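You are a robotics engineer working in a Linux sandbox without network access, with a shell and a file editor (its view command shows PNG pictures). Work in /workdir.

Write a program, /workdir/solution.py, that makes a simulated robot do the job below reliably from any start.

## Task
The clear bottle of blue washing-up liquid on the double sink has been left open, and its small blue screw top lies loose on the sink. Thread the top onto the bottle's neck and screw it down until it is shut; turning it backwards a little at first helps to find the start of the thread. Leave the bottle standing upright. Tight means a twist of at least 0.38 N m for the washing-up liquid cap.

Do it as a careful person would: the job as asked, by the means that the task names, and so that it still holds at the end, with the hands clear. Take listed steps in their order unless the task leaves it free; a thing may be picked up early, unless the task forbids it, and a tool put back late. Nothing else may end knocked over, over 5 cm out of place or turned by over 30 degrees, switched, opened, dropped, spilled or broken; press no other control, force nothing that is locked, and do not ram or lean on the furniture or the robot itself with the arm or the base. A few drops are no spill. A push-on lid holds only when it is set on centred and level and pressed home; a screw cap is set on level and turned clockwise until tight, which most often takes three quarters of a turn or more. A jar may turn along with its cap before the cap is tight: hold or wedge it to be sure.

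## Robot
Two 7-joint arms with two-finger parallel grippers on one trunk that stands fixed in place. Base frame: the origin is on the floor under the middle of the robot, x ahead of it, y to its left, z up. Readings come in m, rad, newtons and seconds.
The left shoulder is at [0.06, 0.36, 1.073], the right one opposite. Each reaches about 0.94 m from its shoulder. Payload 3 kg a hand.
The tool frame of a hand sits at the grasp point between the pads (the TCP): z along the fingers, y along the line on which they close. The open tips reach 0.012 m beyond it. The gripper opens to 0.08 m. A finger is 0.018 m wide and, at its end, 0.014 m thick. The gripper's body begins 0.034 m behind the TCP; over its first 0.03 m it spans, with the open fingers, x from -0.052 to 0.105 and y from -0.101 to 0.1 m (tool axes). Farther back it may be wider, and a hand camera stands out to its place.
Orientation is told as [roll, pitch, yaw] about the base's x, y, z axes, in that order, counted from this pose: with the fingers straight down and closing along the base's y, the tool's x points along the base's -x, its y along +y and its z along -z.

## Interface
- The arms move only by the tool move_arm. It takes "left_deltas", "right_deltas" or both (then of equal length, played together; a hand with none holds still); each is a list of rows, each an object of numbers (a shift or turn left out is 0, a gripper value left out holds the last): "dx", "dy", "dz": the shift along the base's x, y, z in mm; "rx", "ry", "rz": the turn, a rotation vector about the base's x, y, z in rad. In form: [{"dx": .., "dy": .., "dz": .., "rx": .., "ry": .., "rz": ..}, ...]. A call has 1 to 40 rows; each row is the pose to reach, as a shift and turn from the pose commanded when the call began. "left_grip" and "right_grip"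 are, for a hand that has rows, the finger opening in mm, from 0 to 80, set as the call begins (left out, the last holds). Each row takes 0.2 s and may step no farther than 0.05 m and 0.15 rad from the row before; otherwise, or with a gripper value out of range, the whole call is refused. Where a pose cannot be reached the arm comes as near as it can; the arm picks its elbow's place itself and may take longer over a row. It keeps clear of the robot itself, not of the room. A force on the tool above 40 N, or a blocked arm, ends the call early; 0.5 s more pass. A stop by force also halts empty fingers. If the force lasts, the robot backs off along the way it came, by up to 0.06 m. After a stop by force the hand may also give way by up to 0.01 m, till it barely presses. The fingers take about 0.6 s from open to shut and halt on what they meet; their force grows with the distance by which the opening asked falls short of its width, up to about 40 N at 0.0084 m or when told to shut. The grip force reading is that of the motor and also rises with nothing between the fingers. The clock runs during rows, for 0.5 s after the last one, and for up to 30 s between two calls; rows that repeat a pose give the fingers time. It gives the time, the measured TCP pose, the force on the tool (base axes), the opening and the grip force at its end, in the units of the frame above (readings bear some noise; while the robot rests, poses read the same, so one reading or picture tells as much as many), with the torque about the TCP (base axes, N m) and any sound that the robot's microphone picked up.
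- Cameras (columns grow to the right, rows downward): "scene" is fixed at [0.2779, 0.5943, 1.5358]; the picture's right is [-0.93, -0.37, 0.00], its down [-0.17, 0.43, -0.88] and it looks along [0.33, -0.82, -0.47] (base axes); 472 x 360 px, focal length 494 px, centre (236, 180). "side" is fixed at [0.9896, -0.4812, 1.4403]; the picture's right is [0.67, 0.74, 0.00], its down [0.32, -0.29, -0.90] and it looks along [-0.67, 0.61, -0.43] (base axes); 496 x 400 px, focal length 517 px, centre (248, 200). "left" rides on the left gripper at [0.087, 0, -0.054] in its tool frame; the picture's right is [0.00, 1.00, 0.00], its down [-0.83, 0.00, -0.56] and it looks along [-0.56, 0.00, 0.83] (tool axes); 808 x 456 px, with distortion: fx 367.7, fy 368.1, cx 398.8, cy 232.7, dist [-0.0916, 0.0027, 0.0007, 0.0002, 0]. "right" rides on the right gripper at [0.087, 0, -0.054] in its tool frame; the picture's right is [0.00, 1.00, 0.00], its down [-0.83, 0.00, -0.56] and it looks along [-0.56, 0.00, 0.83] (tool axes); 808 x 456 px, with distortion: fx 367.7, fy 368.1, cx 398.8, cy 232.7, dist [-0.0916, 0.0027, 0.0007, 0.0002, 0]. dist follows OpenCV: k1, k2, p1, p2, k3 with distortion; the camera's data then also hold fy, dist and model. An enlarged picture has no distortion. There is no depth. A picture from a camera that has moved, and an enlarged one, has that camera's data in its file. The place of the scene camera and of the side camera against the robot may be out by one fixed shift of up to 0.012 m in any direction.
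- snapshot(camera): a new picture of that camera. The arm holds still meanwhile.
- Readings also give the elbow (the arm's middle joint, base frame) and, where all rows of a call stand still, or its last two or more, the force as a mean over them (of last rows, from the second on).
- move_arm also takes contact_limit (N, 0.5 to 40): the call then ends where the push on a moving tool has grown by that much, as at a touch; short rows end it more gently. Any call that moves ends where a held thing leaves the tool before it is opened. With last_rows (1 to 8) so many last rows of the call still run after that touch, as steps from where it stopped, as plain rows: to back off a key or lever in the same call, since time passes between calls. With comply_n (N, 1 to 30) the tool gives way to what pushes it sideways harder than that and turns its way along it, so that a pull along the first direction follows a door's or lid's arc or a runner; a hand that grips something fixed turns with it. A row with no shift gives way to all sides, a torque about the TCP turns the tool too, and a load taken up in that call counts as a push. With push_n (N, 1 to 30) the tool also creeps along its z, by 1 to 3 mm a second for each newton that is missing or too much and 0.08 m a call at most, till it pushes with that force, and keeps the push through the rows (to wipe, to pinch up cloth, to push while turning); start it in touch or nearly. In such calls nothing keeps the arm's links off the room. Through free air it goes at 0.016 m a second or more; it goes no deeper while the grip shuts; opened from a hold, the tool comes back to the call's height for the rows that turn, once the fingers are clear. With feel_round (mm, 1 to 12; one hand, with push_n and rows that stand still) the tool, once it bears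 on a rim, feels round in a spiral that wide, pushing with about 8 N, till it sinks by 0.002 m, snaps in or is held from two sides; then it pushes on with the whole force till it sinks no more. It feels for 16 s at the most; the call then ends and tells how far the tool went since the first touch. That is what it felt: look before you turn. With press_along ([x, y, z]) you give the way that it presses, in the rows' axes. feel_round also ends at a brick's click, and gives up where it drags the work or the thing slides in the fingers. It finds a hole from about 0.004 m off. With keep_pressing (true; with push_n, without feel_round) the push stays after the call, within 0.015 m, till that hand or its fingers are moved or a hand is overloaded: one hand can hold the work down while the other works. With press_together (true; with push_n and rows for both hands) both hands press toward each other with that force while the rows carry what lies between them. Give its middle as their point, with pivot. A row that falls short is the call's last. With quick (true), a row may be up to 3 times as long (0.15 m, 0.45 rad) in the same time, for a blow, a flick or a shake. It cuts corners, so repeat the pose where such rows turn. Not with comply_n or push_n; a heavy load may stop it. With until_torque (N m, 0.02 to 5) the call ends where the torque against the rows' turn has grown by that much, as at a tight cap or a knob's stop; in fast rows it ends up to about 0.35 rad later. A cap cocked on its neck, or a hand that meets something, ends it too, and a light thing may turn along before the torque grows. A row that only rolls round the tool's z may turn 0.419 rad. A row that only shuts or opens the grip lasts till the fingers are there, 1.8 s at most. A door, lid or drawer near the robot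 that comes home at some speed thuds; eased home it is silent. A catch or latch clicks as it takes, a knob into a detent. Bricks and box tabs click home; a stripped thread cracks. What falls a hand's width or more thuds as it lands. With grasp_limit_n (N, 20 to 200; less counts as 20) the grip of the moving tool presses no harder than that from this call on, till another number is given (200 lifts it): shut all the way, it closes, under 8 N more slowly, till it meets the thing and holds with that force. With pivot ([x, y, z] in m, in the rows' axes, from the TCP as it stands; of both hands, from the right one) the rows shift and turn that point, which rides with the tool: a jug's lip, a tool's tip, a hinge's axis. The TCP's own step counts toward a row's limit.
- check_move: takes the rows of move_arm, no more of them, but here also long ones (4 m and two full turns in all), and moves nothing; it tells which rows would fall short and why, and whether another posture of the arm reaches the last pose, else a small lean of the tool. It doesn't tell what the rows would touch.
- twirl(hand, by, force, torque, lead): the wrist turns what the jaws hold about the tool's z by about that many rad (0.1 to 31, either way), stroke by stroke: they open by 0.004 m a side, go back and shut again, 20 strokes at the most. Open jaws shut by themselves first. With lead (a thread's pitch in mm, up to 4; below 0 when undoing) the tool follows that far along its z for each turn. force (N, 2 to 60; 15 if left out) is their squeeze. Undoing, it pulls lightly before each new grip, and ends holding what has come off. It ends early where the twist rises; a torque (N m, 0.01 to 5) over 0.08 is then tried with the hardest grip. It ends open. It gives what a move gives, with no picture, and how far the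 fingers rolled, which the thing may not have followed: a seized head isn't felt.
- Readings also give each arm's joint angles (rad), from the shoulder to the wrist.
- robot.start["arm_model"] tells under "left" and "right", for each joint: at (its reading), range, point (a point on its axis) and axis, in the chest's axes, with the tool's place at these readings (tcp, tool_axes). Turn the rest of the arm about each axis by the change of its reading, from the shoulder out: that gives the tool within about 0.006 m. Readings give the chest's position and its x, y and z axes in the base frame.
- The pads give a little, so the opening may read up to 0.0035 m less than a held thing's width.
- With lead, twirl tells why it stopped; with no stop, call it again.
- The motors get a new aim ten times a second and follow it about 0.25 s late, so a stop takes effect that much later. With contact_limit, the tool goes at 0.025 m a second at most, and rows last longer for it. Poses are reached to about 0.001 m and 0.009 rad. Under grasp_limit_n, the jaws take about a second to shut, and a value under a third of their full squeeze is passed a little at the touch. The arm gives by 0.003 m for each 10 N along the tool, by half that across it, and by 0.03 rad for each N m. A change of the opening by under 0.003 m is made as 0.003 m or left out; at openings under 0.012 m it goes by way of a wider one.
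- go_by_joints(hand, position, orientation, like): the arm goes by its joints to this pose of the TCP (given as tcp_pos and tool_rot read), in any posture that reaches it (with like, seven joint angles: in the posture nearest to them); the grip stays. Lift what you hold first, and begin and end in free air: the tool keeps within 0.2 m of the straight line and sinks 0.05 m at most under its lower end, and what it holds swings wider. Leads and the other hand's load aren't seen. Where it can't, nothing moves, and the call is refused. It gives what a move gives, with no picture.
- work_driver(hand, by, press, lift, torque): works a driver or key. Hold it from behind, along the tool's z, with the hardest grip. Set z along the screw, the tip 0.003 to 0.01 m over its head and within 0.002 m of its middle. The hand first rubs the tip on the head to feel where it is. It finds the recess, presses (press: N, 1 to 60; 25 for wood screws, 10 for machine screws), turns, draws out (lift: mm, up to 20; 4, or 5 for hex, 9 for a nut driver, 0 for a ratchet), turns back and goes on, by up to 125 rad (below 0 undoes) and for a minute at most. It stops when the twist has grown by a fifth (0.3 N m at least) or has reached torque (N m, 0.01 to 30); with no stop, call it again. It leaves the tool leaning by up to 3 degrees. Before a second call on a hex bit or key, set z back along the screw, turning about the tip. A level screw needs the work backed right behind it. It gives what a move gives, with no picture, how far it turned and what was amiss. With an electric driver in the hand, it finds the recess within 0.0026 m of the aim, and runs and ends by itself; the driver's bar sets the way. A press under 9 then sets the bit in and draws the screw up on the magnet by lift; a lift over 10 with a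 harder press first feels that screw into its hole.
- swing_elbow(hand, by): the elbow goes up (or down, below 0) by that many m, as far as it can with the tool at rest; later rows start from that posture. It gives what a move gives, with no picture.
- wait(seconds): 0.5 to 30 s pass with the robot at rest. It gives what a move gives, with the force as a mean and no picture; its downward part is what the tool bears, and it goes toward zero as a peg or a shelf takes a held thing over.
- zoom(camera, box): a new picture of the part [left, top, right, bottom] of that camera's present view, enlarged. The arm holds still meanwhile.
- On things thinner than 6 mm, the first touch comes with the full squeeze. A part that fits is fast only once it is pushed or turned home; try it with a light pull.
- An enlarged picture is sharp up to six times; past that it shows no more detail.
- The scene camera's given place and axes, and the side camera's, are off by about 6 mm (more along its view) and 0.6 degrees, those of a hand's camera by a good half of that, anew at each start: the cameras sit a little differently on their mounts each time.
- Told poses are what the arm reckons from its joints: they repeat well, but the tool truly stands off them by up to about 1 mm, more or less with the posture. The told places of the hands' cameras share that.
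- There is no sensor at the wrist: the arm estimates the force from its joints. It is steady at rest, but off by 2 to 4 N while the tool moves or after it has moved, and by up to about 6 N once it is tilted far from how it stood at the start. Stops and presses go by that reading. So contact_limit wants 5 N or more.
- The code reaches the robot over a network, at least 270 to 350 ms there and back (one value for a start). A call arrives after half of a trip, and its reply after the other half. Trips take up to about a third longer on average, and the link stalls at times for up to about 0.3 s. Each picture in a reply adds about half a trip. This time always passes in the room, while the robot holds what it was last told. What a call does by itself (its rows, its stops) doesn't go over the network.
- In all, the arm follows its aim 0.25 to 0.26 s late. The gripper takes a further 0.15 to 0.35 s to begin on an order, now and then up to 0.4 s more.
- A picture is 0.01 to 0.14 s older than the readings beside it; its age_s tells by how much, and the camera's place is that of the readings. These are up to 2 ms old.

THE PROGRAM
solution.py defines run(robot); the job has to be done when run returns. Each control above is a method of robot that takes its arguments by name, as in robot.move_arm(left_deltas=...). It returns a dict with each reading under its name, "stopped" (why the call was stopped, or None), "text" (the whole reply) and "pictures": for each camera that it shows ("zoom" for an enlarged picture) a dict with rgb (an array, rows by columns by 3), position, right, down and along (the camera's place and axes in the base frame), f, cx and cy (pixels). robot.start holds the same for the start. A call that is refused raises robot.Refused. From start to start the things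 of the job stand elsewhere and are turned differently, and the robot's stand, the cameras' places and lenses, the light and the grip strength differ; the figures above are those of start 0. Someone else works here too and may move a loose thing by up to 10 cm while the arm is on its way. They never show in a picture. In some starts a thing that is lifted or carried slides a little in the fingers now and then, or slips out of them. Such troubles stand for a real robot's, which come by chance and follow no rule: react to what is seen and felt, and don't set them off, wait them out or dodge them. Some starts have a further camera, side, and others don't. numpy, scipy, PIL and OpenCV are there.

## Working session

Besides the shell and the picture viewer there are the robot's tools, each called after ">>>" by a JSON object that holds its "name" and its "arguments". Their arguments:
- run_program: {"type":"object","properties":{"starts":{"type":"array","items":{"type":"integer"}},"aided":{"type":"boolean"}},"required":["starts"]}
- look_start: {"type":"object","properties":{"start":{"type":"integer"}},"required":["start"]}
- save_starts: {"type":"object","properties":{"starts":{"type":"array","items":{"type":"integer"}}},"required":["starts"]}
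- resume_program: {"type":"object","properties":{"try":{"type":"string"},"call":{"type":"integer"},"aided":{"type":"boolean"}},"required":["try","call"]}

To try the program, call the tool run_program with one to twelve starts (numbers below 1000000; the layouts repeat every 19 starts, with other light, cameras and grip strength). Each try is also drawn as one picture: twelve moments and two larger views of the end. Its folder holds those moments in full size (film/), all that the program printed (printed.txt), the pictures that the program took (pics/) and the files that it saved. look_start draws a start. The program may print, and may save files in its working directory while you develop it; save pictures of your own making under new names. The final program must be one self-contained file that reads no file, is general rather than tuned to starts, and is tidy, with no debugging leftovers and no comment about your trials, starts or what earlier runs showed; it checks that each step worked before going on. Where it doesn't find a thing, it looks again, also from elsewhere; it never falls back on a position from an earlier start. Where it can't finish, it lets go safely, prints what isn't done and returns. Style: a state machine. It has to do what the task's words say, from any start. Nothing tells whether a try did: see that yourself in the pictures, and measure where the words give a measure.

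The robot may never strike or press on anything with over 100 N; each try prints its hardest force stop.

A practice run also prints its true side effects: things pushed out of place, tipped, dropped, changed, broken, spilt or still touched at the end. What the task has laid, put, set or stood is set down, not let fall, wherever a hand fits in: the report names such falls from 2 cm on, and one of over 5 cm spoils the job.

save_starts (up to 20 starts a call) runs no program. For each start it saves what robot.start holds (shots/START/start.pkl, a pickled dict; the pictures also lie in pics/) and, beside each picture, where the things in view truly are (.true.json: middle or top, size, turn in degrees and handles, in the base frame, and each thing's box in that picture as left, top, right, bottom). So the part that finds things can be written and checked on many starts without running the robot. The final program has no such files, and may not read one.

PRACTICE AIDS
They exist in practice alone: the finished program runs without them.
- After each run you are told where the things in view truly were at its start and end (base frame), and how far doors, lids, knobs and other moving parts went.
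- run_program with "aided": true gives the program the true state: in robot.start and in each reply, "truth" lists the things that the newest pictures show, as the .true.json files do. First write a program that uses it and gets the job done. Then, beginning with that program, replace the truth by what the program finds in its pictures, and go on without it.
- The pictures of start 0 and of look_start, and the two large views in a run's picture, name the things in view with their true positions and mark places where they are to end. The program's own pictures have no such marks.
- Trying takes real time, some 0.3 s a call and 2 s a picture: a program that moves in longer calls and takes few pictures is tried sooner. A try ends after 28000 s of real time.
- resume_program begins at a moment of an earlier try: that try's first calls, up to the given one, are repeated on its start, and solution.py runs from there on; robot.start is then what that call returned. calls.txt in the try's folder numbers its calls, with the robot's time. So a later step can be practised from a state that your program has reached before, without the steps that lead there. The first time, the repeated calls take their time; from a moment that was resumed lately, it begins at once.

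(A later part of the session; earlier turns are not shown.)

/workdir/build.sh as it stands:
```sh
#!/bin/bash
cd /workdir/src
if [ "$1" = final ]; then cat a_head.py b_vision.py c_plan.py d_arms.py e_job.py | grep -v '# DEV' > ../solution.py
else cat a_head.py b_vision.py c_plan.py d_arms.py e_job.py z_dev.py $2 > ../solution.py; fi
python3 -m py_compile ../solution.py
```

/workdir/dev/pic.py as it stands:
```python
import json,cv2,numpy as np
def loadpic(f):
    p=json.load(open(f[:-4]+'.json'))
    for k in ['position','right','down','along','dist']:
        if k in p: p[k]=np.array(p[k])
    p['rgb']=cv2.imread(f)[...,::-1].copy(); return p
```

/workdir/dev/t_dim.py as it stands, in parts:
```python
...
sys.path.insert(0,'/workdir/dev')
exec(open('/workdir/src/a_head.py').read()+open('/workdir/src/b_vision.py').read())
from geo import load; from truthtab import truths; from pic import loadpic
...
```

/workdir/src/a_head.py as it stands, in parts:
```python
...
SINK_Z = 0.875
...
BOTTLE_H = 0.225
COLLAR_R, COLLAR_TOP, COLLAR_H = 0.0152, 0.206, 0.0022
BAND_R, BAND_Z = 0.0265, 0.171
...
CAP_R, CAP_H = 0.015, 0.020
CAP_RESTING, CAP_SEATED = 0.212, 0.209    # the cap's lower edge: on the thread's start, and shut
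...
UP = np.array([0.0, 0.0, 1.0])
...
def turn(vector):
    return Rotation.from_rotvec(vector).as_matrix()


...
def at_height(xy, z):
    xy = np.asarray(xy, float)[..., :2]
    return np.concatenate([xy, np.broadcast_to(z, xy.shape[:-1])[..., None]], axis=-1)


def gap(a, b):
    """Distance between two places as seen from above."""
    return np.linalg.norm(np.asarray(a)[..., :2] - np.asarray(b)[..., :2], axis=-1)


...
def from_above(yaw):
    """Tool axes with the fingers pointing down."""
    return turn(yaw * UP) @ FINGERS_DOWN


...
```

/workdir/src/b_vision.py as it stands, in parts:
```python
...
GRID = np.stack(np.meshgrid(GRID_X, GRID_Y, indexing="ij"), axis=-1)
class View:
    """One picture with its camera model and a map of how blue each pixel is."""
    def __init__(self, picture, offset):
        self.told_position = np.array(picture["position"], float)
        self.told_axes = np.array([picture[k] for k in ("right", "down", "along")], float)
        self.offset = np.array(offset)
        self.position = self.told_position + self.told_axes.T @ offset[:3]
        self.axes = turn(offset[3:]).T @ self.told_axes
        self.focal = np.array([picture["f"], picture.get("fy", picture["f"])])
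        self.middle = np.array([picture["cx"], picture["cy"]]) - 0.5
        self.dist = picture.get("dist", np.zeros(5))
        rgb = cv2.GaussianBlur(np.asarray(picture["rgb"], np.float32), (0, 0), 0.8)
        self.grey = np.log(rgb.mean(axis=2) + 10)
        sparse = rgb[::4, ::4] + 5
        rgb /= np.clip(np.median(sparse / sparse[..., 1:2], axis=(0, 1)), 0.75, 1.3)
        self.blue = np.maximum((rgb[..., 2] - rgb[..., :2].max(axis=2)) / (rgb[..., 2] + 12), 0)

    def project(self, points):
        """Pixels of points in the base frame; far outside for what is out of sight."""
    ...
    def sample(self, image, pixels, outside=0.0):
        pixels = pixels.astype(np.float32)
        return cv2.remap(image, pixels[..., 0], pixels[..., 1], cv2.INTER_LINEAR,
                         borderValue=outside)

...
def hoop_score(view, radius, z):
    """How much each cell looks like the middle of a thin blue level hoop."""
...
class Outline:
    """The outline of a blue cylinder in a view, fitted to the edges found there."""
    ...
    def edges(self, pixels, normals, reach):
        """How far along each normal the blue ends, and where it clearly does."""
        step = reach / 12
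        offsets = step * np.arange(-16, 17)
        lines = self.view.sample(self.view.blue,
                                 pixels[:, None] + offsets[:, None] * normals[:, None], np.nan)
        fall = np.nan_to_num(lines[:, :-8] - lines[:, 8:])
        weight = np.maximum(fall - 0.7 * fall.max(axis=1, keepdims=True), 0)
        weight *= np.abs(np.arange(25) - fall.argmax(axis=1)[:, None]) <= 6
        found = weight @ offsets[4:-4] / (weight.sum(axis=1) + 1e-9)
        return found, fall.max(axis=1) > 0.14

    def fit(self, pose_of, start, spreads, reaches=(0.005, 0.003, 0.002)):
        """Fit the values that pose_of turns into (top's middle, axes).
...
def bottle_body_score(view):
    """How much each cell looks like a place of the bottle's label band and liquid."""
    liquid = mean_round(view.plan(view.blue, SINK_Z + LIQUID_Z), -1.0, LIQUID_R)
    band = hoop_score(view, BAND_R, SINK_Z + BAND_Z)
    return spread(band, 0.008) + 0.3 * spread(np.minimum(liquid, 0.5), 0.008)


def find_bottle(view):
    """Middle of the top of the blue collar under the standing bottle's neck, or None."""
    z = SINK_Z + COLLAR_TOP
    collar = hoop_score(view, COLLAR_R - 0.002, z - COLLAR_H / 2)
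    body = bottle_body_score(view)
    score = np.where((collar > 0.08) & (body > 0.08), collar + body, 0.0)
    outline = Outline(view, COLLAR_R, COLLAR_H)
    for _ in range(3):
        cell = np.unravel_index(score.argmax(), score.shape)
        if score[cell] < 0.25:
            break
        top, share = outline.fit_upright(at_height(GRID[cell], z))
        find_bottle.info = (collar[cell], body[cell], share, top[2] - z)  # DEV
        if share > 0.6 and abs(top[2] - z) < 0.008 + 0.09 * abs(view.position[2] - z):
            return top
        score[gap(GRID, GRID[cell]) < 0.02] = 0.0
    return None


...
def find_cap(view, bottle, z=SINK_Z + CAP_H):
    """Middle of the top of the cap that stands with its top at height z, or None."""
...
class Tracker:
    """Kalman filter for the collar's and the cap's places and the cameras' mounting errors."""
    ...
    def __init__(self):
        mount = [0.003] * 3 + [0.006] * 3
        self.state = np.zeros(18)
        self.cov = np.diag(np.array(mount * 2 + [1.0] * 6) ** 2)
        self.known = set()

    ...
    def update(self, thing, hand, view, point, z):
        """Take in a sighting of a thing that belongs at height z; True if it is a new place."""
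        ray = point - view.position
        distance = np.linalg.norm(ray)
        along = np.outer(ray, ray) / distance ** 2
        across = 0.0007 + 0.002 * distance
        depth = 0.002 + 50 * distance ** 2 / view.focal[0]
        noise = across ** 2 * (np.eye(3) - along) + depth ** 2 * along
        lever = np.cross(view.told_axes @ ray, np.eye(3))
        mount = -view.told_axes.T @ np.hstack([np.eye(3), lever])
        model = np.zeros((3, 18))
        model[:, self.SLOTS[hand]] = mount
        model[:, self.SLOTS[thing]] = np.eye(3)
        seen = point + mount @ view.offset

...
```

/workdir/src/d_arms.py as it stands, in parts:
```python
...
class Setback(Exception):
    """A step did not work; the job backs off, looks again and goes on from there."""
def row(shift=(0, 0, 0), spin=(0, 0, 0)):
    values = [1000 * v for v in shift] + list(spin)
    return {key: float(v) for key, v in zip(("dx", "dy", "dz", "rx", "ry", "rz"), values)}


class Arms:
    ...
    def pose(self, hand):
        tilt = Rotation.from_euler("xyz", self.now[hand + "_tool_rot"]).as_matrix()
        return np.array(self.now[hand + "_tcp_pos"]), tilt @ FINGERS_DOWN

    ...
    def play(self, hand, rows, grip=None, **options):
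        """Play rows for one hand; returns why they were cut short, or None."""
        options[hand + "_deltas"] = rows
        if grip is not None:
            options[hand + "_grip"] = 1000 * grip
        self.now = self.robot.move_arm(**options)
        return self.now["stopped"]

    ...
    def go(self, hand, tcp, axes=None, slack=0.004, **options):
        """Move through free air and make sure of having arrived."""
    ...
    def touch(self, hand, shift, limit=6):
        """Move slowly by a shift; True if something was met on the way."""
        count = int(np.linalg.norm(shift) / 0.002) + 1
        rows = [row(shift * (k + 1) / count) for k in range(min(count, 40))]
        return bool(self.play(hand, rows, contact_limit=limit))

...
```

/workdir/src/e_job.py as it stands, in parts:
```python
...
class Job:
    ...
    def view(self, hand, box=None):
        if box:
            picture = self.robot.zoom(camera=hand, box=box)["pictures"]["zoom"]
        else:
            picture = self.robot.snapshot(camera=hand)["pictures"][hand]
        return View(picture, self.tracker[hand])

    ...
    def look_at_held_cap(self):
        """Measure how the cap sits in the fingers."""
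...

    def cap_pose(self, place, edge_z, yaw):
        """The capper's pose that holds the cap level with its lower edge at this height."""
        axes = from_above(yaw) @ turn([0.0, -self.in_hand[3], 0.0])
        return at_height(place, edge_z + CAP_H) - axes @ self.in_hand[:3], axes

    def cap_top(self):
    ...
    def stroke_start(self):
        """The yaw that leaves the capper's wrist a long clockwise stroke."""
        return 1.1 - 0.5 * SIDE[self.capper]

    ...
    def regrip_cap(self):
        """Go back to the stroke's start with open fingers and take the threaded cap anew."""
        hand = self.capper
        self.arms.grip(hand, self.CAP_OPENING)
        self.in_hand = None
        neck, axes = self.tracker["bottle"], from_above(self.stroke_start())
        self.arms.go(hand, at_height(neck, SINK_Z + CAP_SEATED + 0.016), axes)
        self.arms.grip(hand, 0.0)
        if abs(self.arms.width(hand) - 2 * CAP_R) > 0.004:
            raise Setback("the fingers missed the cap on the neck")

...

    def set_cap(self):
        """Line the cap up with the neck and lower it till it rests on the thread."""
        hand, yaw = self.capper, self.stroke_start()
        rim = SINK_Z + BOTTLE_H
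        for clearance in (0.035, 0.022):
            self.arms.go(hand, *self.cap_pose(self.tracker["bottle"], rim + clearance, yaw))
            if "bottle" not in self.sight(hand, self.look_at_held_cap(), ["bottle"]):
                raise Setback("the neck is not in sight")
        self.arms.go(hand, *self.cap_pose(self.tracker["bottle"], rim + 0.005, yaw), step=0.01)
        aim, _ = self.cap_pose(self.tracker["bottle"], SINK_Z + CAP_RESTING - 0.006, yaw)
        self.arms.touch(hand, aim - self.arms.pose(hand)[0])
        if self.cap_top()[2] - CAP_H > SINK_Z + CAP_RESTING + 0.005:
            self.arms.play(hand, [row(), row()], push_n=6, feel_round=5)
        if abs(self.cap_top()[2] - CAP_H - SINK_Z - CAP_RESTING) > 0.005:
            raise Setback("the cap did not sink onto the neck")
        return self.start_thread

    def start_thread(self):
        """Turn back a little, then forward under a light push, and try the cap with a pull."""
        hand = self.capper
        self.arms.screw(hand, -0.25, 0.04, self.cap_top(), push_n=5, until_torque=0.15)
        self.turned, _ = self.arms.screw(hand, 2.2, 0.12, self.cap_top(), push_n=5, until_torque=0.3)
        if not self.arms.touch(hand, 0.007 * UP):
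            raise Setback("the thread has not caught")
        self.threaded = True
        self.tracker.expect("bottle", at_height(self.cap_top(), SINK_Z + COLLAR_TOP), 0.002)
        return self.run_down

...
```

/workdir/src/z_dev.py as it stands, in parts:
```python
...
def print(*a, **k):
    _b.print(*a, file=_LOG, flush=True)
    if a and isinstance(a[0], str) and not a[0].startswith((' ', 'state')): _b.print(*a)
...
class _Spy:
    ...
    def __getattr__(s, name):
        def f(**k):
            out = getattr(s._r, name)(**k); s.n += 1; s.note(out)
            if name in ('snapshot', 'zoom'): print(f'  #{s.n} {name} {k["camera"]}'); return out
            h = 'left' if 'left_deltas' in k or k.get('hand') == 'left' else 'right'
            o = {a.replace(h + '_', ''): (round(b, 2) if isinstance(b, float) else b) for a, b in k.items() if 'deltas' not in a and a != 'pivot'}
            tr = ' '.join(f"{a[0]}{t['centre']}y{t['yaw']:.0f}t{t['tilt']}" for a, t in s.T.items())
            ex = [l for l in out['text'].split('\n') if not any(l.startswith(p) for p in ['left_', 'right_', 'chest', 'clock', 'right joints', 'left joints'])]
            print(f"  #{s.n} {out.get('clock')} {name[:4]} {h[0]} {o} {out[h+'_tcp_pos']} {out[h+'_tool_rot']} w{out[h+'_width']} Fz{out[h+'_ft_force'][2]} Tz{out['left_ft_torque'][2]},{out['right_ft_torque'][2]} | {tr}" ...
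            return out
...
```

```bash
cd /workdir; cat > dev/runpics.py <<'E'
import glob,re,os,numpy as np
from pic import loadpic
def runpics(run):
    """yield (call, kind, hand, picture, truth) in order"""
    fs=sorted(f for f in glob.glob(run+'/pics/*.png') if not os.path.basename(f).startswith('000'))
    T={}; out=[]; i=0; pose={}
    for l in open(run+'/log.txt'):
        for k,c,y,t in re.findall(r'([bc])\[([^\]]*)\]y(-?\d+)t(\d+)',l): T[k]=np.array([float(v) for v in c.split(',')]); T[k+'t']=int(t)
        m=re.match(r'\s+#(\d+) (snapshot|zoom) (\w+)',l)
        if m:
            out.append((int(m[1]),m[2],m[3],fs[i],dict(T))); i+=1
    return out
E
cat > dev/t_bias.py <<'E'
import sys; sys.path.insert(0,'/workdir/dev')
exec(''.join(open('/workdir/src/'+f).read() for f in ('a_head.py','b_vision.py')))
from runpics import *
np.set_printoptions(precision=1,suppress=True,linewidth=200)
old=Outline.edges
def mix(self,pixels,normals,reach):
    found,clear=old(self,pixels,normals,reach)
    offs=np.arange(-W,W+0.01,0.5)
    for _ in range(2):
        c=self.view.sample(self.view.rgb,pixels[:,None]+(found[:,None]+offs)[...,None]*normals[:,None])
        if MODE=='tint':
            c=(c[...,2]-c[...,:2].mean(-1))[...,None]
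        d=c[:,0]-c[:,-1]
        a=((c-c[:,-1:])*d[:,None]).sum(-1)/((d*d).sum(-1)[:,None]+1)
        a=np.clip(a,0,1)
        found=found+np.clip((a[:,1:]+a[:,:-1]).sum(1)*0.25-W,-2,2)
    return found,clear
res={}
for run in sorted(glob.glob('/workdir/runs/010_*')):
    print(run)
    for n,kind,hand,f,T in runpics(run):
        p=loadpic(f); v=View(p,np.zeros(6)); rgb=p['rgb'].astype(np.float32); sp=rgb[::4,::4]+5
        v.rgb=rgb/np.clip(np.median(sp/sp[...,1:2],axis=(0,1)),0.75,1.3).astype(np.float32)
        for k,R,H,foot,dz in (('c',CAP_R,CAP_H,False,0.01),('b',COLLAR_R,COLLAR_H,True,0.094)):
            if k not in T: continue
            top=T[k]+dz*UP
            if k=='c' and top[2]>0.9: foot=True
            d=np.linalg.norm(top-v.position)
            if d>0.33: continue
            r=[]
            for MODE,W in (('old',0),('tint',2.5),('rgb',2.5)):
                Outline.edges=old if MODE=='old' else mix
                o=Outline(v,R,H,foot); t,sh=o.fit(lambda p:(p,np.eye(3)),top,np.full(3,0.02),(0.006,0.004,0.002,0.0015))
                e=v.axes@(t-top)*1e3
                r.append((e,sh)); 
            if r[0][1]>0.7:
                print(n,kind[:4],hand[0],k,'d%.0f'%(d*1e3),*[f'{e} {sh:.2f}' for e,sh in r])
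                res.setdefault((k,kind,d<0.17),[]).append([e[2] for e,_ in r])
for k,v in res.items(): print(k,len(v),np.mean(v,0),np.std(v,0))
E
python3 dev/t_bias.py
```

```text
/workdir/runs/010_start0
10 snap l b d277 [-0.7  0.2  0.3] 0.93 [-3.4  0.1  4.9] 1.00 [-7.9 -0.5 13. ] 0.76
14 snap r b d219 [ 0.5 -0.  14.9] 0.89 [ 0.4  0.  14.6] 0.89 [ 0.6 -0.1 16.2] 0.78
16 snap r b d175 [-0.8 -0.3  7.7] 0.92 [-0.3 -0.3 11.1] 0.95 [-0.2 -0.2 11.8] 0.97
19 snap l b d265 [-0.2  1.4 -2.1] 1.00 [-0.1  1.   7.5] 1.00 [-0.2  0.5 12.6] 0.86
21 snap l c d306 [-0.2  0.5 -1.4] 0.95 [-3.   3.3  7.1] 0.93 [-3.   3.3  7.2] 0.95
21 snap l b d140 [ 0.3 -0.3  5.3] 0.73 [ 0.4 -0.9  6.7] 0.97 [ 0.3 -0.8  7.2] 0.74
33 snap r c d314 [-1.2  2.1 -4. ] 1.00 [-1.2 -1.5  7.5] 1.00 [-1.2 -1.9  9.1] 1.00
35 snap r c d188 [-1.1  0.7  0.7] 0.93 [-1.1 -0.2  7.1] 0.95 [-1.1 -0.3  7.4] 0.95
37 snap r c d125 [-0.7  0.2  7.9] 0.96 [-0.7  0.3  8.3] 1.00 [-0.7  0.4  8.7] 1.00
43 zoom r c d97 [-0.8  1.1  9. ] 0.88 [-0.8  1.2  9.1] 0.89 [-0.8  1.2  8.8] 0.87
52 zoom r c d100 [-2.7 -0.3  7.1] 0.89 [-2.7 -0.2  7.2] 0.88 [-2.6 -0.4  6.7] 0.86
52 zoom r b d151 [-2.5 -2.1 11.8] 0.93 [-2.5 -2.  12.9] 0.93 [-2.6 -2.  12.6] 0.93
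/workdir/runs/010_start1
12 snap r b d201 [-5.4  5.2  7.7] 0.77 [-4.4  6.  12. ] 0.93 [-4.   6.1 13.3] 0.84
14 snap r b d167 [-0.   6.2  8.6] 0.84 [-0.1  6.1 12.4] 0.88 [-0.   6.  11.6] 0.77
17 snap l b d266 [-2.5  2.4  7.7] 1.00 [-2.3  2.  16.5] 1.00 [-2.4  1.7 19.6] 0.88
31 snap r c d313 [ 0.1  6.6 -2. ] 1.00 [-0.   3.4  9.2] 1.00 [-0.1  2.9 11.5] 1.00
33 snap r c d186 [-0.8  4.7  2.6] 0.93 [-1.   4.   8.1] 0.93 [-1.1  3.9  9.2] 0.95
35 snap r c d124 [-1.2  3.9  5.7] 1.00 [-1.2  4.1  6.3] 1.00 [-1.2  4.2  6.5] 1.00
41 zoom r c d95 [-0.8  4.8  7.2] 0.86 [-0.7  4.9  7.3] 0.87 [-0.7  4.8  7.1] 0.84
44 zoom r c d96 [-4.1  4.4  6. ] 0.88 [-4.1  4.5  6.1] 0.90 [-4.   4.5  5.9] 0.88
44 zoom r b d150 [-5.8  2.   9.2] 0.97 [-5.8  2.1 10.3] 0.97 [-5.9  2.1  9.8] 0.97
46 zoom r c d96 [-4.1  3.9  6.3] 0.88 [-4.1  3.9  6.4] 0.89 [-4.1  3.9  6.3] 0.84
46 zoom r b d140 [-5.8  2.4  9.3] 0.96 [-5.8  2.5 10.4] 0.97 [-5.9  2.5  9.6] 0.97
/workdir/runs/010_start12
14 snap r b d250 [-6.2  3.2  2.9] 0.84 [-5.7  2.9  1.7] 0.85 [-5.9  2.8  1.8] 0.59
16 snap r b d276 [-1.4  7.   7. ] 1.00 [-1.3  7.   6.1] 1.00 [-0.9  7.9  9.5] 0.91
18 snap r c d313 [ -1.4   3.9 -13. ] 1.00 [-1.5  0.5 -2. ] 1.00 [-1.6 -0.2  0.7] 1.00
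20 snap r c d187 [-1.4  1.8 -8.1] 0.95 [-1.5  1.2 -3. ] 0.95 [-1.6  1.2 -2.7] 0.95
22 snap r c d125 [-1.2  1.  -5.2] 1.00 [-1.2  1.2 -4.6] 1.00 [-1.2  1.3 -4.5] 1.00
31 snap l b d265 [-0.9 -0.2  0.7] 1.00 [-1.  -0.7  7.4] 1.00 [-1.2 -0.8  9.2] 0.85
33 snap l b d140 [-0.9 -1.7  2.1] 0.96 [-0.9 -2.4  3.7] 0.99 [-0.9 -2.9  5.9] 0.80
44 zoom r c d99 [-2.6  1.4 -4.5] 0.89 [-2.6  1.4 -4.5] 0.87 [-2.6  1.3 -4.7] 0.90
44 zoom r b d146 [-2.6 -0.2 -0.9] 0.96 [-2.6 -0.1  0.3] 0.96 [-2.7 -0.1 -0. ] 0.93
/workdir/runs/010_start14
12 snap r b d214 [-5.9 -1.4 19.2] 0.91 [-5.7 -1.5 18.3] 0.93 [-6.  -1.6 19.1] 0.88
14 snap r b d229 [-2.5 -0.6 20.4] 0.93 [-2.4 -1.4 16.7] 0.93 [-2.3 -0.1 21.9] 0.92
17 snap l b d267 [-0.5  1.2 -1.3] 0.93 [-0.8  0.6 12.5] 1.00 [-0.7  0.1 16. ] 0.97
19 snap l c d268 [0.  4.3 9.5] 0.82 [ 0.5  5.  11. ] 0.80 [-1.5  2.1  4.3] 0.88
19 snap l b d141 [-0.5  0.4  8.7] 0.93 [-0.5 -0.7 12. ] 0.96 [-0.6 -0.8 12.6] 0.77
35 snap r c d314 [-1.8 -1.  -3.6] 1.00 [-2.1 -4.9  8.8] 1.00 [-2.1 -5.3 10.7] 1.00
37 snap r c d185 [-2.  -3.   3.7] 0.98 [-2.2 -4.   9.8] 1.00 [-2.2 -4.1 10.7] 0.98
39 snap r c d124 [-2.4 -3.7  7.3] 1.00 [-2.4 -3.4  8.4] 1.00 [-2.4 -3.4  8.4] 1.00
45 zoom r c d97 [-2.  -1.9 10.5] 0.87 [-2.  -1.9 10.6] 0.84 [-1.9 -1.9 10.2] 0.86
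48 snap l b d267 [0.1 1.  3.3] 1.00 [-0.2  0.5 13.8] 1.00 [-0.4  0.2 16.6] 0.96
50 snap l b d141 [-0.   0.2  8.7] 0.95 [-0.  -0.8 11.6] 0.97 [-0.1 -0.7 11.9] 0.69
61 zoom r c d98 [-4.4 -2.6  9.4] 0.90 [-4.4 -2.5  9.5] 0.88 [-4.4 -2.7  9.2] 0.84
61 zoom r b d152 [-3.4 -4.5 12.5] 0.96 [-3.4 -4.4 14.1] 0.95 [-3.5 -4.3 13.9] 0.95
/workdir/runs/010_start15
12 snap r b d225 [1.2 3.8 9.7] 0.86 [1.7 3.3 7.4] 0.88 [1.1 3.7 9.8] 0.74
14 snap r b d248 [3.6 3.1 8.1] 1.00 [3.6 3.3 8.3] 1.00 [ 3.6  3.4 10.2] 0.74
16 snap r c d315 [  4.3   1.5 -11.8] 1.00 [ 4.2 -2.3  0.6] 1.00 [ 4.2 -2.9  2.6] 1.00
16 snap r b d221 [3.1 3.1 5.8] 0.81 [3.1 2.7 5. ] 0.84 [3.2 3.  5.8] 0.66
18 snap r c d189 [ 3.5 -0.9 -7.4] 1.00 [ 3.5 -1.6 -1.4] 1.00 [ 3.5 -1.6 -1.2] 1.00
20 snap r c d129 [ 3.  -1.3 -2.5] 1.00 [ 3.  -1.2 -1.9] 1.00 [ 3.  -1.  -1.4] 1.00
26 zoom r c d101 [ 3.1 -0.2 -1.2] 0.82 [ 3.2 -0.1 -1.3] 0.77 [ 3.1 -0.2 -1.5] 0.84
29 snap l b d267 [ 0.8 -3.  -2.4] 1.00 [ 0.4 -3.9  8.9] 1.00 [ 0.1 -4.4 12.9] 0.96
31 snap l b d142 [ 2.3 -3.9  4.3] 0.92 [ 2.2 -5.1  7.8] 0.91 [ 2.1 -5.2  8.3] 0.82
42 zoom r c d98 [2.6 2.6 1. ] 0.82 [2.6 2.6 0.9] 0.82 [2.6 2.5 0.7] 0.82
42 zoom r b d149 [4.4 1.  3.8] 0.97 [4.5 1.2 5.2] 0.97 [4.4 1.2 5.1] 0.93
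44 zoom r c d98 [2.9 2.1 1.5] 0.83 [2.9 2.1 1.5] 0.83 [2.9 1.9 1.1] 0.83
44 zoom r b d140 [4.3 1.2 4.1] 0.96 [4.3 1.4 5.2] 0.95 [4.2 1.4 4.7] 0.96
/workdir/runs/010_start4
14 snap l b d213 [-4.  -2.1 -0.6] 0.92 [-5.3 -1.3  3.3] 0.97 [-7.2  0.4 10.4] 0.65
16 snap l b d178 [-3.5 -2.6 -1.9] 0.97 [-3.7 -2.6  1.9] 1.00 [-3.7 -2.5  2.6] 0.99
19 snap r b d267 [ 1.7  2.2 -7.2] 1.00 [2.  1.4 7.4] 1.00 [2.  1.1 9.5] 1.00
21 snap r b d141 [2.4 1.3 7.5] 0.89 [ 2.4  0.2 10.8] 0.92 [ 2.4 -0.  11.5] 0.81
33 snap l c d316 [ -4.  -0. -12.] 1.00 [-4.2 -3.7 -0.3] 1.00 [-4.2 -4.4  2.4] 1.00
35 snap l c d191 [-3.5 -2.2 -6.1] 0.98 [-3.6 -3.  -1.2] 1.00 [-3.7 -3.1 -0.4] 1.00
37 snap l c d127 [-3.1 -3.  -3.6] 1.00 [-3.  -2.8 -2.7] 1.00 [-3.  -2.8 -2.7] 1.00
43 zoom l c d98 [-3.5 -1.4 -0.8] 0.83 [-3.5 -1.4 -0.8] 0.82 [-3.5 -1.5 -0.9] 0.82
46 zoom l c d99 [-2.7 -1.6 -1.5] 0.88 [-2.8 -1.5 -1.6] 0.86 [-2.8 -1.6 -1.8] 0.86
46 zoom l b d151 [-3.7 -3.1  0.7] 0.92 [-3.7 -3.2  2.3] 0.99 [-3.8 -3.2  2.5] 0.95
('b', 'snapshot', np.False_) 20 [ 5.   9.3 12.1] [7.1 4.8 5.1]
('c', 'snapshot', np.False_) 14 [-3.8  4.4  5.1] [6.3 5.  4.7]
('b', 'snapshot', np.True_) 7 [6.5 9.3 9.9] [2.4 3.  2.5]
('c', 'snapshot', np.True_) 6 [1.6 2.3 2.5] [5.5 5.5 5.5]
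('c', 'zoom', np.True_) 13 [3.8 3.9 3.6] [4.8 4.8 4.8]
('b', 'zoom', np.True_) 8 [6.3 7.6 7.3] [4.8 4.7 4.6]
```

```bash
cd /workdir; python3 - <<'E'
p='src/a_head.py'; s=open(p).read()
s=s.replace("COLLAR_R, COLLAR_TOP, COLLAR_H = 0.0152,","COLLAR_R, COLLAR_TOP, COLLAR_H = 0.0148,"); open(p,'w').write(s)
p='src/b_vision.py'; s=open(p).read()
s=s.replace("""        self.blue = np.maximum((rgb[..., 2] - rgb[..., :2].max(axis=2)) / (rgb[..., 2] + 12), 0)
""","""        self.blue = np.maximum((rgb[..., 2] - rgb[..., :2].max(axis=2)) / (rgb[..., 2] + 12), 0)
        self.tint = rgb[..., 2] - rgb[..., :2].mean(axis=2)
""")
s=s.replace("""        step = reach / 12
        offsets = step * np.arange(-16, 17)
        lines = self.view.sample(self.view.blue,
                                 pixels[:, None] + offsets[:, None] * normals[:, None], np.nan)
        fall = np.nan_to_num(lines[:, :-8] - lines[:, 8:])
        weight = np.maximum(fall - 0.7 * fall.max(axis=1, keepdims=True), 0)
        weight *= np.abs(np.arange(25) - fall.argmax(axis=1)[:, None]) <= 6
        found = weight @ offsets[4:-4] / (weight.sum(axis=1) + 1e-9)
        return found, fall.max(axis=1) > 0.14
""","""        def across(image, offsets, outside):
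            return self.view.sample(image, pixels[:, None] + offsets[..., None] * normals[:, None],
                                    outside)

        offsets = reach / 12 * np.arange(-16, 17)
        lines = across(self.view.blue, offsets, np.nan)
        fall = np.nan_to_num(lines[:, :-8] - lines[:, 8:])
        weight = np.maximum(fall - 0.7 * fall.max(axis=1, keepdims=True), 0)
        weight *= np.abs(np.arange(25) - fall.argmax(axis=1)[:, None]) <= 6
        found = weight @ offsets[4:-4] / (weight.sum(axis=1) + 1e-9)
        # The tint mixes linearly under blur, so its halfway point is the true edge.
        for _ in range(2):
            lines = across(self.view.tint, found[:, None] + np.linspace(-2.5, 2.5, 11), 0.0)
            inside = (lines - lines[:, -1:]) / np.maximum(lines[:, :1] - lines[:, -1:], 1.0)
            found += np.clip(np.clip(inside, 0, 1)[:, 1:-1].sum(axis=1) / 2 - 2.25, -2, 2)
        return found, fall.max(axis=1) > 0.14
""")
s=s.replace('''def find_bottle(view):
    """Middle of the top of the blue collar under the standing bottle's neck, or None."""
    z = SINK_Z + COLLAR_TOP
    collar = hoop_score(view, COLLAR_R - 0.002, z - COLLAR_H / 2)
    body = bottle_body_score(view)
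''','''def find_bottle(view, near=None):
    """Middle of the top of the blue collar under the standing bottle's neck, or None.

    Near a given place the collar alone will do, without the rest of the bottle in view.
    """
    z = SINK_Z + COLLAR_TOP
    collar = hoop_score(view, COLLAR_R - 0.002, z - COLLAR_H / 2)
    body = bottle_body_score(view) if near is None else 0.15 * (gap(GRID, near) < 0.02)
''')
s=s.replace("mount = [0.003] * 3 + [0.006] * 3","mount = [0.003, 0.003, 0.006] + [0.006] * 3")
s=s.replace("depth = 0.002 + 50 * distance ** 2 / view.focal[0]","depth = 0.001 + 35 * distance ** 2 / view.focal[0]")
open(p,'w').write(s)
E
cat > dev/t_track.py <<'E'
# replay the tracker on saved runs
import sys; sys.path.insert(0,'/workdir/dev')
exec(''.join(open('/workdir/src/'+f).read() for f in ('a_head.py','b_vision.py')))
from runpics import *
np.set_printoptions(precision=1,suppress=True,linewidth=200)
for run in sorted(glob.glob('/workdir/runs/'+sys.argv[1]+'_*')):
    print(run); tr=Tracker(); last=None
    for n,kind,hand,f,T in runpics(run):
        v=View(loadpic(f),tr[hand]); line=f'{n} {kind[:4]} {hand[0]} '
        if kind=='snapshot':
            b=find_bottle(v)
            if b is not None and 'b' in T:
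                m=tr.update('bottle',hand,v,b,SINK_Z+COLLAR_TOP); line+=f"B raw{(b-T['b']-0.094*UP)*1e3} est{(tr['bottle']-T['b']-0.094*UP)*1e3} nis{tr.nis:.1f} "
            c=find_cap(v,tr['bottle'] if 'bottle' in tr.known else None)
            if c is not None:
                m=tr.update('cap',hand,v,c,SINK_Z+CAP_H)
                if 'c' in T: line+=f"C raw{(c-T['c']-0.01*UP)*1e3} est{(tr['cap']-T['c']-0.01*UP)*1e3} nis{tr.nis:.1f} "
        else:
            t,sh=Outline(v,CAP_R,CAP_H).fit(lambda p:(p,np.eye(3)),T['c']+0.01*UP,np.full(3,0.02),(0.006,0.004,0.002,0.0015))
            line+=f"held{(t-T['c']-0.01*UP)*1e3} "
            b=find_bottle(v,T['b'])
            if b is not None: line+=f"neck{(b-T['b']-0.094*UP)*1e3} tilt{T['bt']} {find_bottle.info[0]:.2f}"
        print(line,(tr[hand]*1e3))
E
python3 dev/t_track.py 010
```

```text
/workdir/runs/010_start0
3 snap l  [-0.   0.  -0.2 -0.2 -0.  -0. ]
4 snap r  [-0.2  0.6 -0.4 -1.5 -0.4  0.4]
7 snap l  [-0.4 -0.3 -0.4  0.8 -1.   0.5]
8 snap r  [-0.2  0.6 -0.3 -1.5 -0.5  0.4]
10 snap l B raw[-0.9  1.   2.8] est[-0.9 -0.8  0. ] nis1.5 C raw[-0.6 -4.  -3. ] est[-0.3 -3.3 -0.1] nis0.7  [-0.6  0.1  1.7  0.8  0.4 -1.2]
14 snap r B raw[ 2.9  3.9 -5.9] est[ 1.5 -0.3 -0.1] nis1.3 C raw[ 2.5  0.9 -4.2] est[ 0.8 -1.4 -0. ] nis0.1  [ 0.6  1.2 -5.  -2.9 -0.7  1.8]
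16 snap r B raw[ 1.8 -0.7  0.2] est[ 1.5 -0.6 -0.1] nis0.1  [ 0.6  0.8 -5.  -3.  -1.   2. ]
19 snap l B raw[-0.6 -0.3 -1.6] est[ 0.7 -0.3 -0.3] nis0.8 C raw[ 1.6 -7.6 -9.4] est[-0.2 -1.5 -0.2] nis0.5  [-0.5 -0.8  2.4  1.1  1.7 -2.1]
21 snap l B raw[ 0.1 -4.8 -2.4] est[ 0.2 -0.4 -0.3] nis1.7 C raw[ 2.6 -6.3 -6.8] est[-0.2 -1.  -0.3] nis0.7  [-0.6 -0.6 -0.   2.2  3.4 -1.9]
25 snap r C raw[-4.4 -5.8  5.3] est[-0.2 -1.  -0.3] nis0.1  [ 1.   0.1 -5.1 -3.9 -0.1  1.4]
33 snap r C raw[ 1.1 -0.1 -1.6] est[ 0.1 -0.9 -0.3] nis0.5  [ 0.9 -0.1 -5.7 -4.2 -0.4  0.6]
35 snap r C raw[ 1.1 -0.3 -0.5] est[ 0.2 -0.8 -0.3] nis0.5  [ 0.6 -0.4 -5.8 -4.9 -0.1  0.7]
37 snap r C raw[ 1.9 -0.1 -1.8] est[ 0.3 -0.7 -0.3] nis0.9  [ 0.3 -0.5 -6.3 -5.2  0.5  1.1]
43 zoom r held[ 2.5 -0.5 -1.4]  [ 0.3 -0.5 -6.3 -5.2  0.5  1.1]
52 zoom r held[ 2.4  0.3 -0.6] neck[ 2.1 -0.2 -2.6] tilt0 0.35 [ 0.3 -0.5 -6.3 -5.2  0.5  1.1]
/workdir/runs/010_start1
3 snap l B raw[ 7.9 13.8  0.9] est[ 8.8 11.2 -1. ] nis1.5 C raw[ 13.6  -7.4 -11.5] est[ 7.1  4.4 -0. ] nis1.2  [-0.   0.  -0.  -0.1  0.   0. ]
4 snap r B raw[ 7.7 -1.5  3.6] est[10.1  7.1 -1. ] nis0.3 C raw[6.3 3.8 1.7] est[7.  4.5 0.1] nis0.3  [ 0.1 -0.1 -0.4  0.3 -0.3 -0.2]
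7 snap l B raw[ 8.  13.7  1.9] est[10.1  7.7 -1.2] nis0.1 C raw[ 13.6  -7.2 -10.4] est[7.1 4.5 0.2] nis0.2  [ 0.2  0.4 -1.4  0.4  0.1 -0.8]
8 snap r B raw[ 7.5 -0.4  3.1] est[10.2  6.8 -1.3] nis0.2 C raw[ 6.9  5.4 -0.1] est[7.  4.4 0.2] nis0.1  [ 0.1 -0.1 -0.4  0.4 -0.7 -0.2]
12 snap r B raw[ 8.3  4.9 -2.1] est[ 9.6  3.6 -1.3] nis0.8 C raw[ 5.5  5.6 -3.4] est[5.6 2.3 0.2] nis0.5  [-0.9 -0.1 -1.3  3.  -1.2 -2.3]
14 snap r B raw[ 8.  -1.9 -1.9] est[ 5.9  1.5 -1.2] nis3.0  [ 1.9 -1.6 -1.5  4.8 -2.7 -1.1]
17 snap l B raw[ 5.4 -1.5 -2.8] est[ 5.8  1.4 -1.2] nis0.2 C raw[ 3.  -5.9 -8.1] est[1.5 0.5 0.2] nis0.6  [-2.1 -0.2 -5.6  2.2 -4.2  1.9]
19 snap l B raw[ 4.6 -5.9 -4.4] est[ 5.3  0.7 -1. ] nis3.2  [-2.7 -0.1 -9.3  4.  -1.2  1.4]
23 snap r C raw[0.9 0.5 0.9] est[1.7 0.7 0.1] nis0.1  [ 1.7 -2.  -2.   5.1 -2.3 -1.3]
31 snap r C raw[ 3.4  0.3 -4.7] est[1.7 0.6 0. ] nis0.2  [ 1.7 -2.  -2.3  5.4 -2.7 -1.2]
33 snap r  [ 1.7 -2.  -2.3  5.4 -2.7 -1.2]
35 snap r  [ 1.7 -2.  -2.3  5.4 -2.7 -1.2]
41 zoom r held[ 5. -0. -3.]  [ 1.7 -2.  -2.3  5.4 -2.7 -1.2]
44 zoom r held[ 2.4  4.1 -2.2] neck[ 4.4  1.8 -3.8] tilt1 0.34 [ 1.7 -2.  -2.3  5.4 -2.7 -1.2]
46 zoom r held[ 2.5  3.8 -2.8] neck[ 4.4  2.3 -4.1] tilt1 0.34 [ 1.7 -2.  -2.3  5.4 -2.7 -1.2]
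76 zoom r held[ 1.7 -1.7  0.4]  [ 1.7 -2.  -2.3  5.4 -2.7 -1.2]
87 snap l  [-2.7 -0.2 -9.3  4.  -1.2  1.4]
/workdir/runs/010_start12
3 snap l C raw[ 0.8 -4.7 -4.5] est[-1.7 -0.8 -0. ] nis1.2  [-0.   0.  -0.2 -0.1 -0.  -0. ]
4 snap r C raw[ 3.9  5.3 -2.2] est[-0.   0.2  0. ] nis0.4  [ 0.1 -0.8  0.5  2.   0.1 -0.7]
7 snap l C raw[ 2.9 -5.3 -5.1] est[-0.  -0.1  0.1] nis0.1  [ 0.6  0.2  0.1 -0.6  1.4 -0.5]
8 snap r C raw[ 1.6  2.2 -1.3] est[0.1 0.  0.1] nis0.1  [ 0.1 -0.9  0.5  2.3  0.  -0.8]
10 snap l B raw[-3.1  3.5  5. ] est[ 0.7 -0.6  0.1] nis1.8 C raw[-0.2  0.3 -0.6] est[0.  0.6 0. ] nis0.0  [ 0.6  0.2  1.6 -0.5  1.4 -0.7]
14 snap r B raw[ 2.  -3.2  2.9] est[ 2.1 -1.3  0.1] nis0.5 C raw[-0.1 -0.9 -3.9] est[ 0.7 -0.7 -0.1] nis0.7  [ 0.7 -0.6  4.1  1.7 -0.1  0.4]
16 snap r B raw[ 3.9 -1.4 -1. ] est[ 2.2 -1.5  0.2] nis0.1 C raw[-0.  -0.6 -1. ] est[ 0.4 -0.3 -0.1] nis0.2  [ 0.8 -0.4  4.4  1.8  0.5  0.2]
18 snap r B raw[ 2.8 -1.   0.7] est[ 1.9 -1.2  0.2] nis0.3 C raw[ 0.7 -0.6 -1.3] est[ 0.4 -0.5 -0.1] nis0.1  [ 0.7 -0.4  4.7  2.   0.6  0.4]
20 snap r C raw[ 1.1 -0.7 -0.8] est[ 0.5 -0.6 -0.1] nis0.1  [ 0.8 -0.5  4.6  1.7  0.2  0.2]
22 snap r C raw[ 0.4 -0.4  0.2] est[ 0.5 -0.5 -0.1] nis0.0  [ 0.7 -0.6  4.8  1.5  0.5  0.4]
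28 zoom r held[ 2.  -0.4  0.2]  [ 0.7 -0.6  4.8  1.5  0.5  0.4]
31 snap l B raw[-0.1 -0.2 -0.9] est[ 1.  -0.9  0. ] nis1.0  [ 0.1 -0.2  1.4 -1.4  1.6 -1.7]
33 snap l B raw[ 0.7 -2.4  0. ] est[ 1.  -1.1  0.1] nis0.3  [-0.2  0.2  1.1 -0.7  2.  -1.9]
44 zoom r held[ 1.7  0.7 -0.2] neck[ 1.6 -0.2 -1.9] tilt0 0.37 [ 0.8 -0.9  4.9  1.5  0.8  0.3]
/workdir/runs/010_start14
3 snap l B raw[-9.2 11.7  4.1] est[-5.   6.2  0. ] nis1.7  [-0.  -0.   0.3  0.2  0.   0. ]
4 snap r B raw[ -8.1 -18.5   0.9] est[ 0.3 -4.2 -0.3] nis2.6  [ 0.7  1.4 -3.9 -3.3  2.  -0. ]
7 snap l B raw[-10.6  10.5   8. ] est[ 0.1 -3.4 -0.3] nis0.5  [-0.7  1.1 -1.8 -2.4 -1.3  0.4]
8 snap r B raw[-10.8 -18.2   7.5] est[-0.  -3.5 -0.3] nis0.5  [ 0.8  1.4 -4.1 -3.2  2.  -0.3]
12 snap r B raw[ 4.7  2.4 -6.8] est[ 1.6 -2.3 -0.4] nis1.9 C raw[ 2.4  0.7 -3.9] est[ 1.7 -1.2 -0. ] nis0.1  [ 1.3  1.8 -6.5 -2.9  0.2  1. ]
14 snap r B raw[ 1.2 -1.1 -3.1] est[ 1.   0.2 -0.5] nis1.3 C raw[ 0.4 -0.4 -4.8] est[0.9 0.9 0. ] nis0.3  [ 2.5  3.4 -5.9 -2.2  1.5 -1.4]
17 snap l B raw[-0.1 -0.8 -2.9] est[ 0.6  0.6 -0.6] nis0.5 C raw[ -1.4  -7.1 -12.9] est[ 0.7  1.  -0.1] nis0.7  [ 0.1 -0.3 -3.  -1.1  1.7 -2.3]
19 snap l B raw[ 0.3 -4.3 -3.2] est[ 0.5  0.1 -0.4] nis1.6  [-0.2 -0.4 -5.8  0.3  2.6 -2.5]
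23 snap r B raw[ -9.4 -13.4   6.9] est[-0.5  0.1 -1.4] nis0.6 C raw[-0.9 -0.9  2.3] est[ 0.3  1.  -0.2] nis0.0  [ 2.4  3.3 -6.  -1.3  2.1 -1.2]
35 snap r B raw[ 2.9  0.4 -2.8] est[-0.5  0.5 -0.2] nis397.9 C raw[ 0.4  0.9 -2.1] est[ 0.2  1.  -0.2] nis0.1  [ 2.5  3.5 -6.5 -1.   1.9 -1.3]
37 snap r C raw[ 1.5  0.7 -2.5] est[ 0.2  0.9 -0.3] nis0.3  [ 2.7  3.5 -6.8 -0.9  1.3 -1.5]
39 snap r C raw[ 1.1  0.5 -1.2] est[ 0.2  0.8 -0.3] nis0.3  [ 2.9  3.4 -7.1 -1.1  0.7 -2. ]
45 zoom r held[ 3.4  1.1 -2. ]  [ 2.9  3.4 -7.1 -1.1  0.7 -2. ]
48 snap l B raw[-0.3  1.   0.3] est[-0.3  0.7 -0.1] nis0.0  [-0.1 -0.4 -6.   0.5  2.4 -2.9]
50 snap l B raw[-0.  -1.6 -0.9] est[-0.1  0.4 -0.1] nis0.4  [-0.1 -0.3 -6.5  1.1  2.4 -3.1]
61 zoom r held[ 1.4  2.2 -1.4] neck[ 0.4  0.8 -2.5] tilt0 0.37 [ 2.8  3.4 -7.1 -1.   0.8 -1.8]
/workdir/runs/010_start15
3 snap l B raw[-18.9  13.8   6.8] est[-11.3   5.    0. ] nis1.7  [-0.  -0.2  0.9  0.5  0.1  0.1]
4 snap r  [ 0.1 -1.4  1.1  3.4  0.  -1.2]
7 snap l B raw[-18.6  17.2   6.5] est[-10.4   7.5   0.1] nis0.3  [ 0.9  0.2  2.2 -0.   2.4 -0.6]
8 snap r  [ 0.2 -1.4  1.   3.6  0.3 -1.3]
12 snap r B raw[-2.5  2.6 -2.6] est[-3.6  1.1 -0.3] nis1.8 C raw[-5.3  0.7 -1. ] est[-4.   1.5  0.2] nis0.4  [ 0.4 -0.5  2.   3.6 -3.6 -0.2]
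14 snap r B raw[ 2.3  2.8 -3.5] est[-1.5  1.4 -0.2] nis0.9 C raw[-2.5  3.9 -1.5] est[-2.2  1.9  0.1] nis0.3  [-1.1 -0.1  1.6  2.2 -3.8 -1.1]
16 snap r B raw[ 0.7  1.4 -1.4] est[-1.3  1.5 -0.2] nis0.2 C raw[-1.8  1.9 -2.4] est[-2.4  1.9  0.1] nis0.1  [-1.  -0.2  1.4  2.3 -3.7 -1.2]
18 snap r C raw[-2.   1.7 -0.7] est[-2.4  1.9  0.1] nis0.1  [-0.9 -0.1  1.2  2.4 -4.  -1.4]
20 snap r C raw[-1.7  1.6 -0.4] est[-2.4  1.8  0. ] nis0.2  [-0.8 -0.2  1.1  2.1 -4.5 -1.8]
26 zoom r held[-0.4  2.  -0.3]  [-0.8 -0.2  1.1  2.1 -4.5 -1.8]
29 snap l B raw[-3.8 -1.1  0.8] est[-1.9  1.2  0.2] nis1.7  [ 0.6  2.8  0.8 -1.6  5.1 -2.6]
31 snap l B raw[-3.4 -4.8 -2.1] est[-2.   0.7  0.3] nis2.9  [-0.5  3.1 -2.3  0.4  7.6 -3.2]
42 zoom r held[-0.9  2.9 -0.6] neck[-2.4  1.4 -1.6] tilt1 0.35 [-1.4 -0.3  0.9  2.6 -3.9 -1.2]
44 zoom r held[-1.3  2.7 -1.2] neck[-2.4  1.6 -1.8] tilt1 0.35 [-1.4 -0.3  0.9  2.6 -3.9 -1.2]
69 zoom r held[-1.9 -2.5  2.6]  [-1.4 -0.3  0.9  2.6 -3.9 -1.2]
80 snap l  [-0.5  3.1 -2.3  0.4  7.6 -3.2]
/workdir/runs/010_start4
3 snap l  [-0.   0.1 -0.5 -0.3 -0.1 -0.1]
4 snap r  [ 0.5 -0.3 -0.6  0.8  1.3 -0.6]
7 snap l  [ 0.3  0.8 -1.1 -2.   0.5 -0.6]
8 snap r  [ 0.4 -0.4 -0.8  0.8  1.3 -0.6]
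10 snap l B raw[-5.4  2.2  4.8] est[-5.7 -2.1  0.1] nis1.5 C raw[-5.5 -5.1 -6.3] est[-4.5 -2.4 -0.1] nis1.0  [ 0.4  1.1  2.  -1.4  2.3 -1.5]
14 snap l B raw[-2.9 -0.2  0.1] est[-2.9 -0.7  0.1] nis0.4 C raw[-1.8 -2.3 -6.9] est[-2.6 -1.7 -0.1] nis1.0  [ 0.6  2.   3.5 -1.9  4.3 -0.5]
16 snap l B raw[ 0.3 -2.  -0.5] est[-0.6 -0.4  0. ] nis0.5  [ 1.9  1.8  3.3 -2.4  4.8 -1.6]
19 snap r B raw[ 2.4 -3.6 -1.2] est[ 0.  -0.8 -0.2] nis2.1 C raw[ 1.6 -0.9 -1.5] est[-0.6 -1.5 -0.3] nis0.2  [-1.8 -1.1 -3.4 -3.2  0.9  1.7]
21 snap r B raw[ 0.7  3.1 -2.8] est[-0.  -0.6 -0.3] nis1.2  [-2.1 -1.3 -6.3 -2.5  0.2  1.5]
25 snap l C raw[  5.8 -11.9 -12.4] est[-0.6 -1.6 -0.3] nis0.3  [ 2.   1.9  4.  -3.4  5.  -1.3]
33 snap l C raw[ 1.3 -0.8 -3. ] est[-0.5 -1.  -0.4] nis0.6  [ 1.8  1.7  3.3 -2.9  6.2 -2.1]
35 snap l C raw[ 0.5 -0.6 -1.9] est[-0.4 -0.8 -0.5] nis0.2  [ 1.7  1.7  3.  -2.8  6.8 -2. ]
37 snap l C raw[-0.5 -0.4 -0.6] est[-0.4 -0.7 -0.5] nis0.1  [ 1.6  1.8  2.9 -2.6  7.2 -1.8]
43 zoom l held[ 1.6 -1.1 -1.3]  [ 1.6  1.8  2.9 -2.6  7.2 -1.8]
46 zoom l held[ 1.1  0.3 -0.7] neck[ 0.4 -1.  -1.4] tilt0 0.40 [ 1.6  1.8  2.9 -2.6  7.2 -1.8]
```

```bash
cd /workdir; python3 - <<'E'
p='src/e_job.py'; s=open(p).read()
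a=s.index("    def set_cap(self):"); b=s.index("    def start_thread(self):")
s=s[:a]+'''    def set_cap(self):
        """Line the cap up with the neck and lower it till it rests on the thread."""
        hand, yaw = self.capper, self.stroke_start()
        collar = self.tracker["bottle"]
        for clearance in (0.035, 0.02):
            self.arms.go(hand, *self.cap_pose(collar, BOTTLE_H + clearance, yaw))
            # Cap and collar come from one picture, so the camera's own error drops out.
            collar = find_bottle(self.look_at_held_cap(), near=collar)
            print("     collar", collar)  # DEV
            if collar is None:
                raise Setback("the neck is not in sight")
        self.arms.go(hand, *self.cap_pose(collar, BOTTLE_H + 0.005, yaw), step=0.01)
        resting, _ = self.cap_pose(collar, CAP_RESTING, yaw)
        self.arms.touch(hand, resting - 0.006 * UP - self.arms.pose(hand)[0])
        if self.arms.pose(hand)[0][2] > resting[2] + 0.005:
            self.arms.play(hand, [row(), row()], push_n=6, feel_round=5)
        print("SUNK", np.round((self.arms.pose(hand)[0] - resting) @ self.arms.pose(hand)[1] * 1e3, 1))  # DEV
        if abs(self.arms.pose(hand)[0][2] - resting[2]) > 0.005:
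            raise Setback("the cap did not sink onto the neck")
        return self.start_thread

'''+s[b:]
s=s.replace('''    def cap_pose(self, place, edge_z, yaw):
        """The capper's pose that holds the cap level with its lower edge at this height."""
        axes = from_above(yaw) @ turn([0.0, -self.in_hand[3], 0.0])
        return at_height(place, edge_z + CAP_H) - axes @ self.in_hand[:3], axes
''','''    def cap_pose(self, collar, edge, yaw):
        """The pose that holds the cap level over the neck, its lower edge this far up the bottle."""
        axes = from_above(yaw) @ turn([0.0, -self.in_hand[3], 0.0])
        return collar + (edge - COLLAR_TOP + CAP_H) * UP - axes @ self.in_hand[:3], axes
''')
s=s.replace('''        self.arms.go(hand, at_height(neck, SINK_Z + CAP_SEATED + 0.016), axes)''','''        self.arms.go(hand, at_height(neck, SINK_Z + CAP_SEATED + 0.016), axes)''')
open(p,'w').write(s)
p='src/z_dev.py'; s=open(p).read()
s=s.replace("e[:150] for e in ex","e[:260] for e in ex")
open(p,'w').write(s)
E
./build.sh
```

```text
(no output)
```

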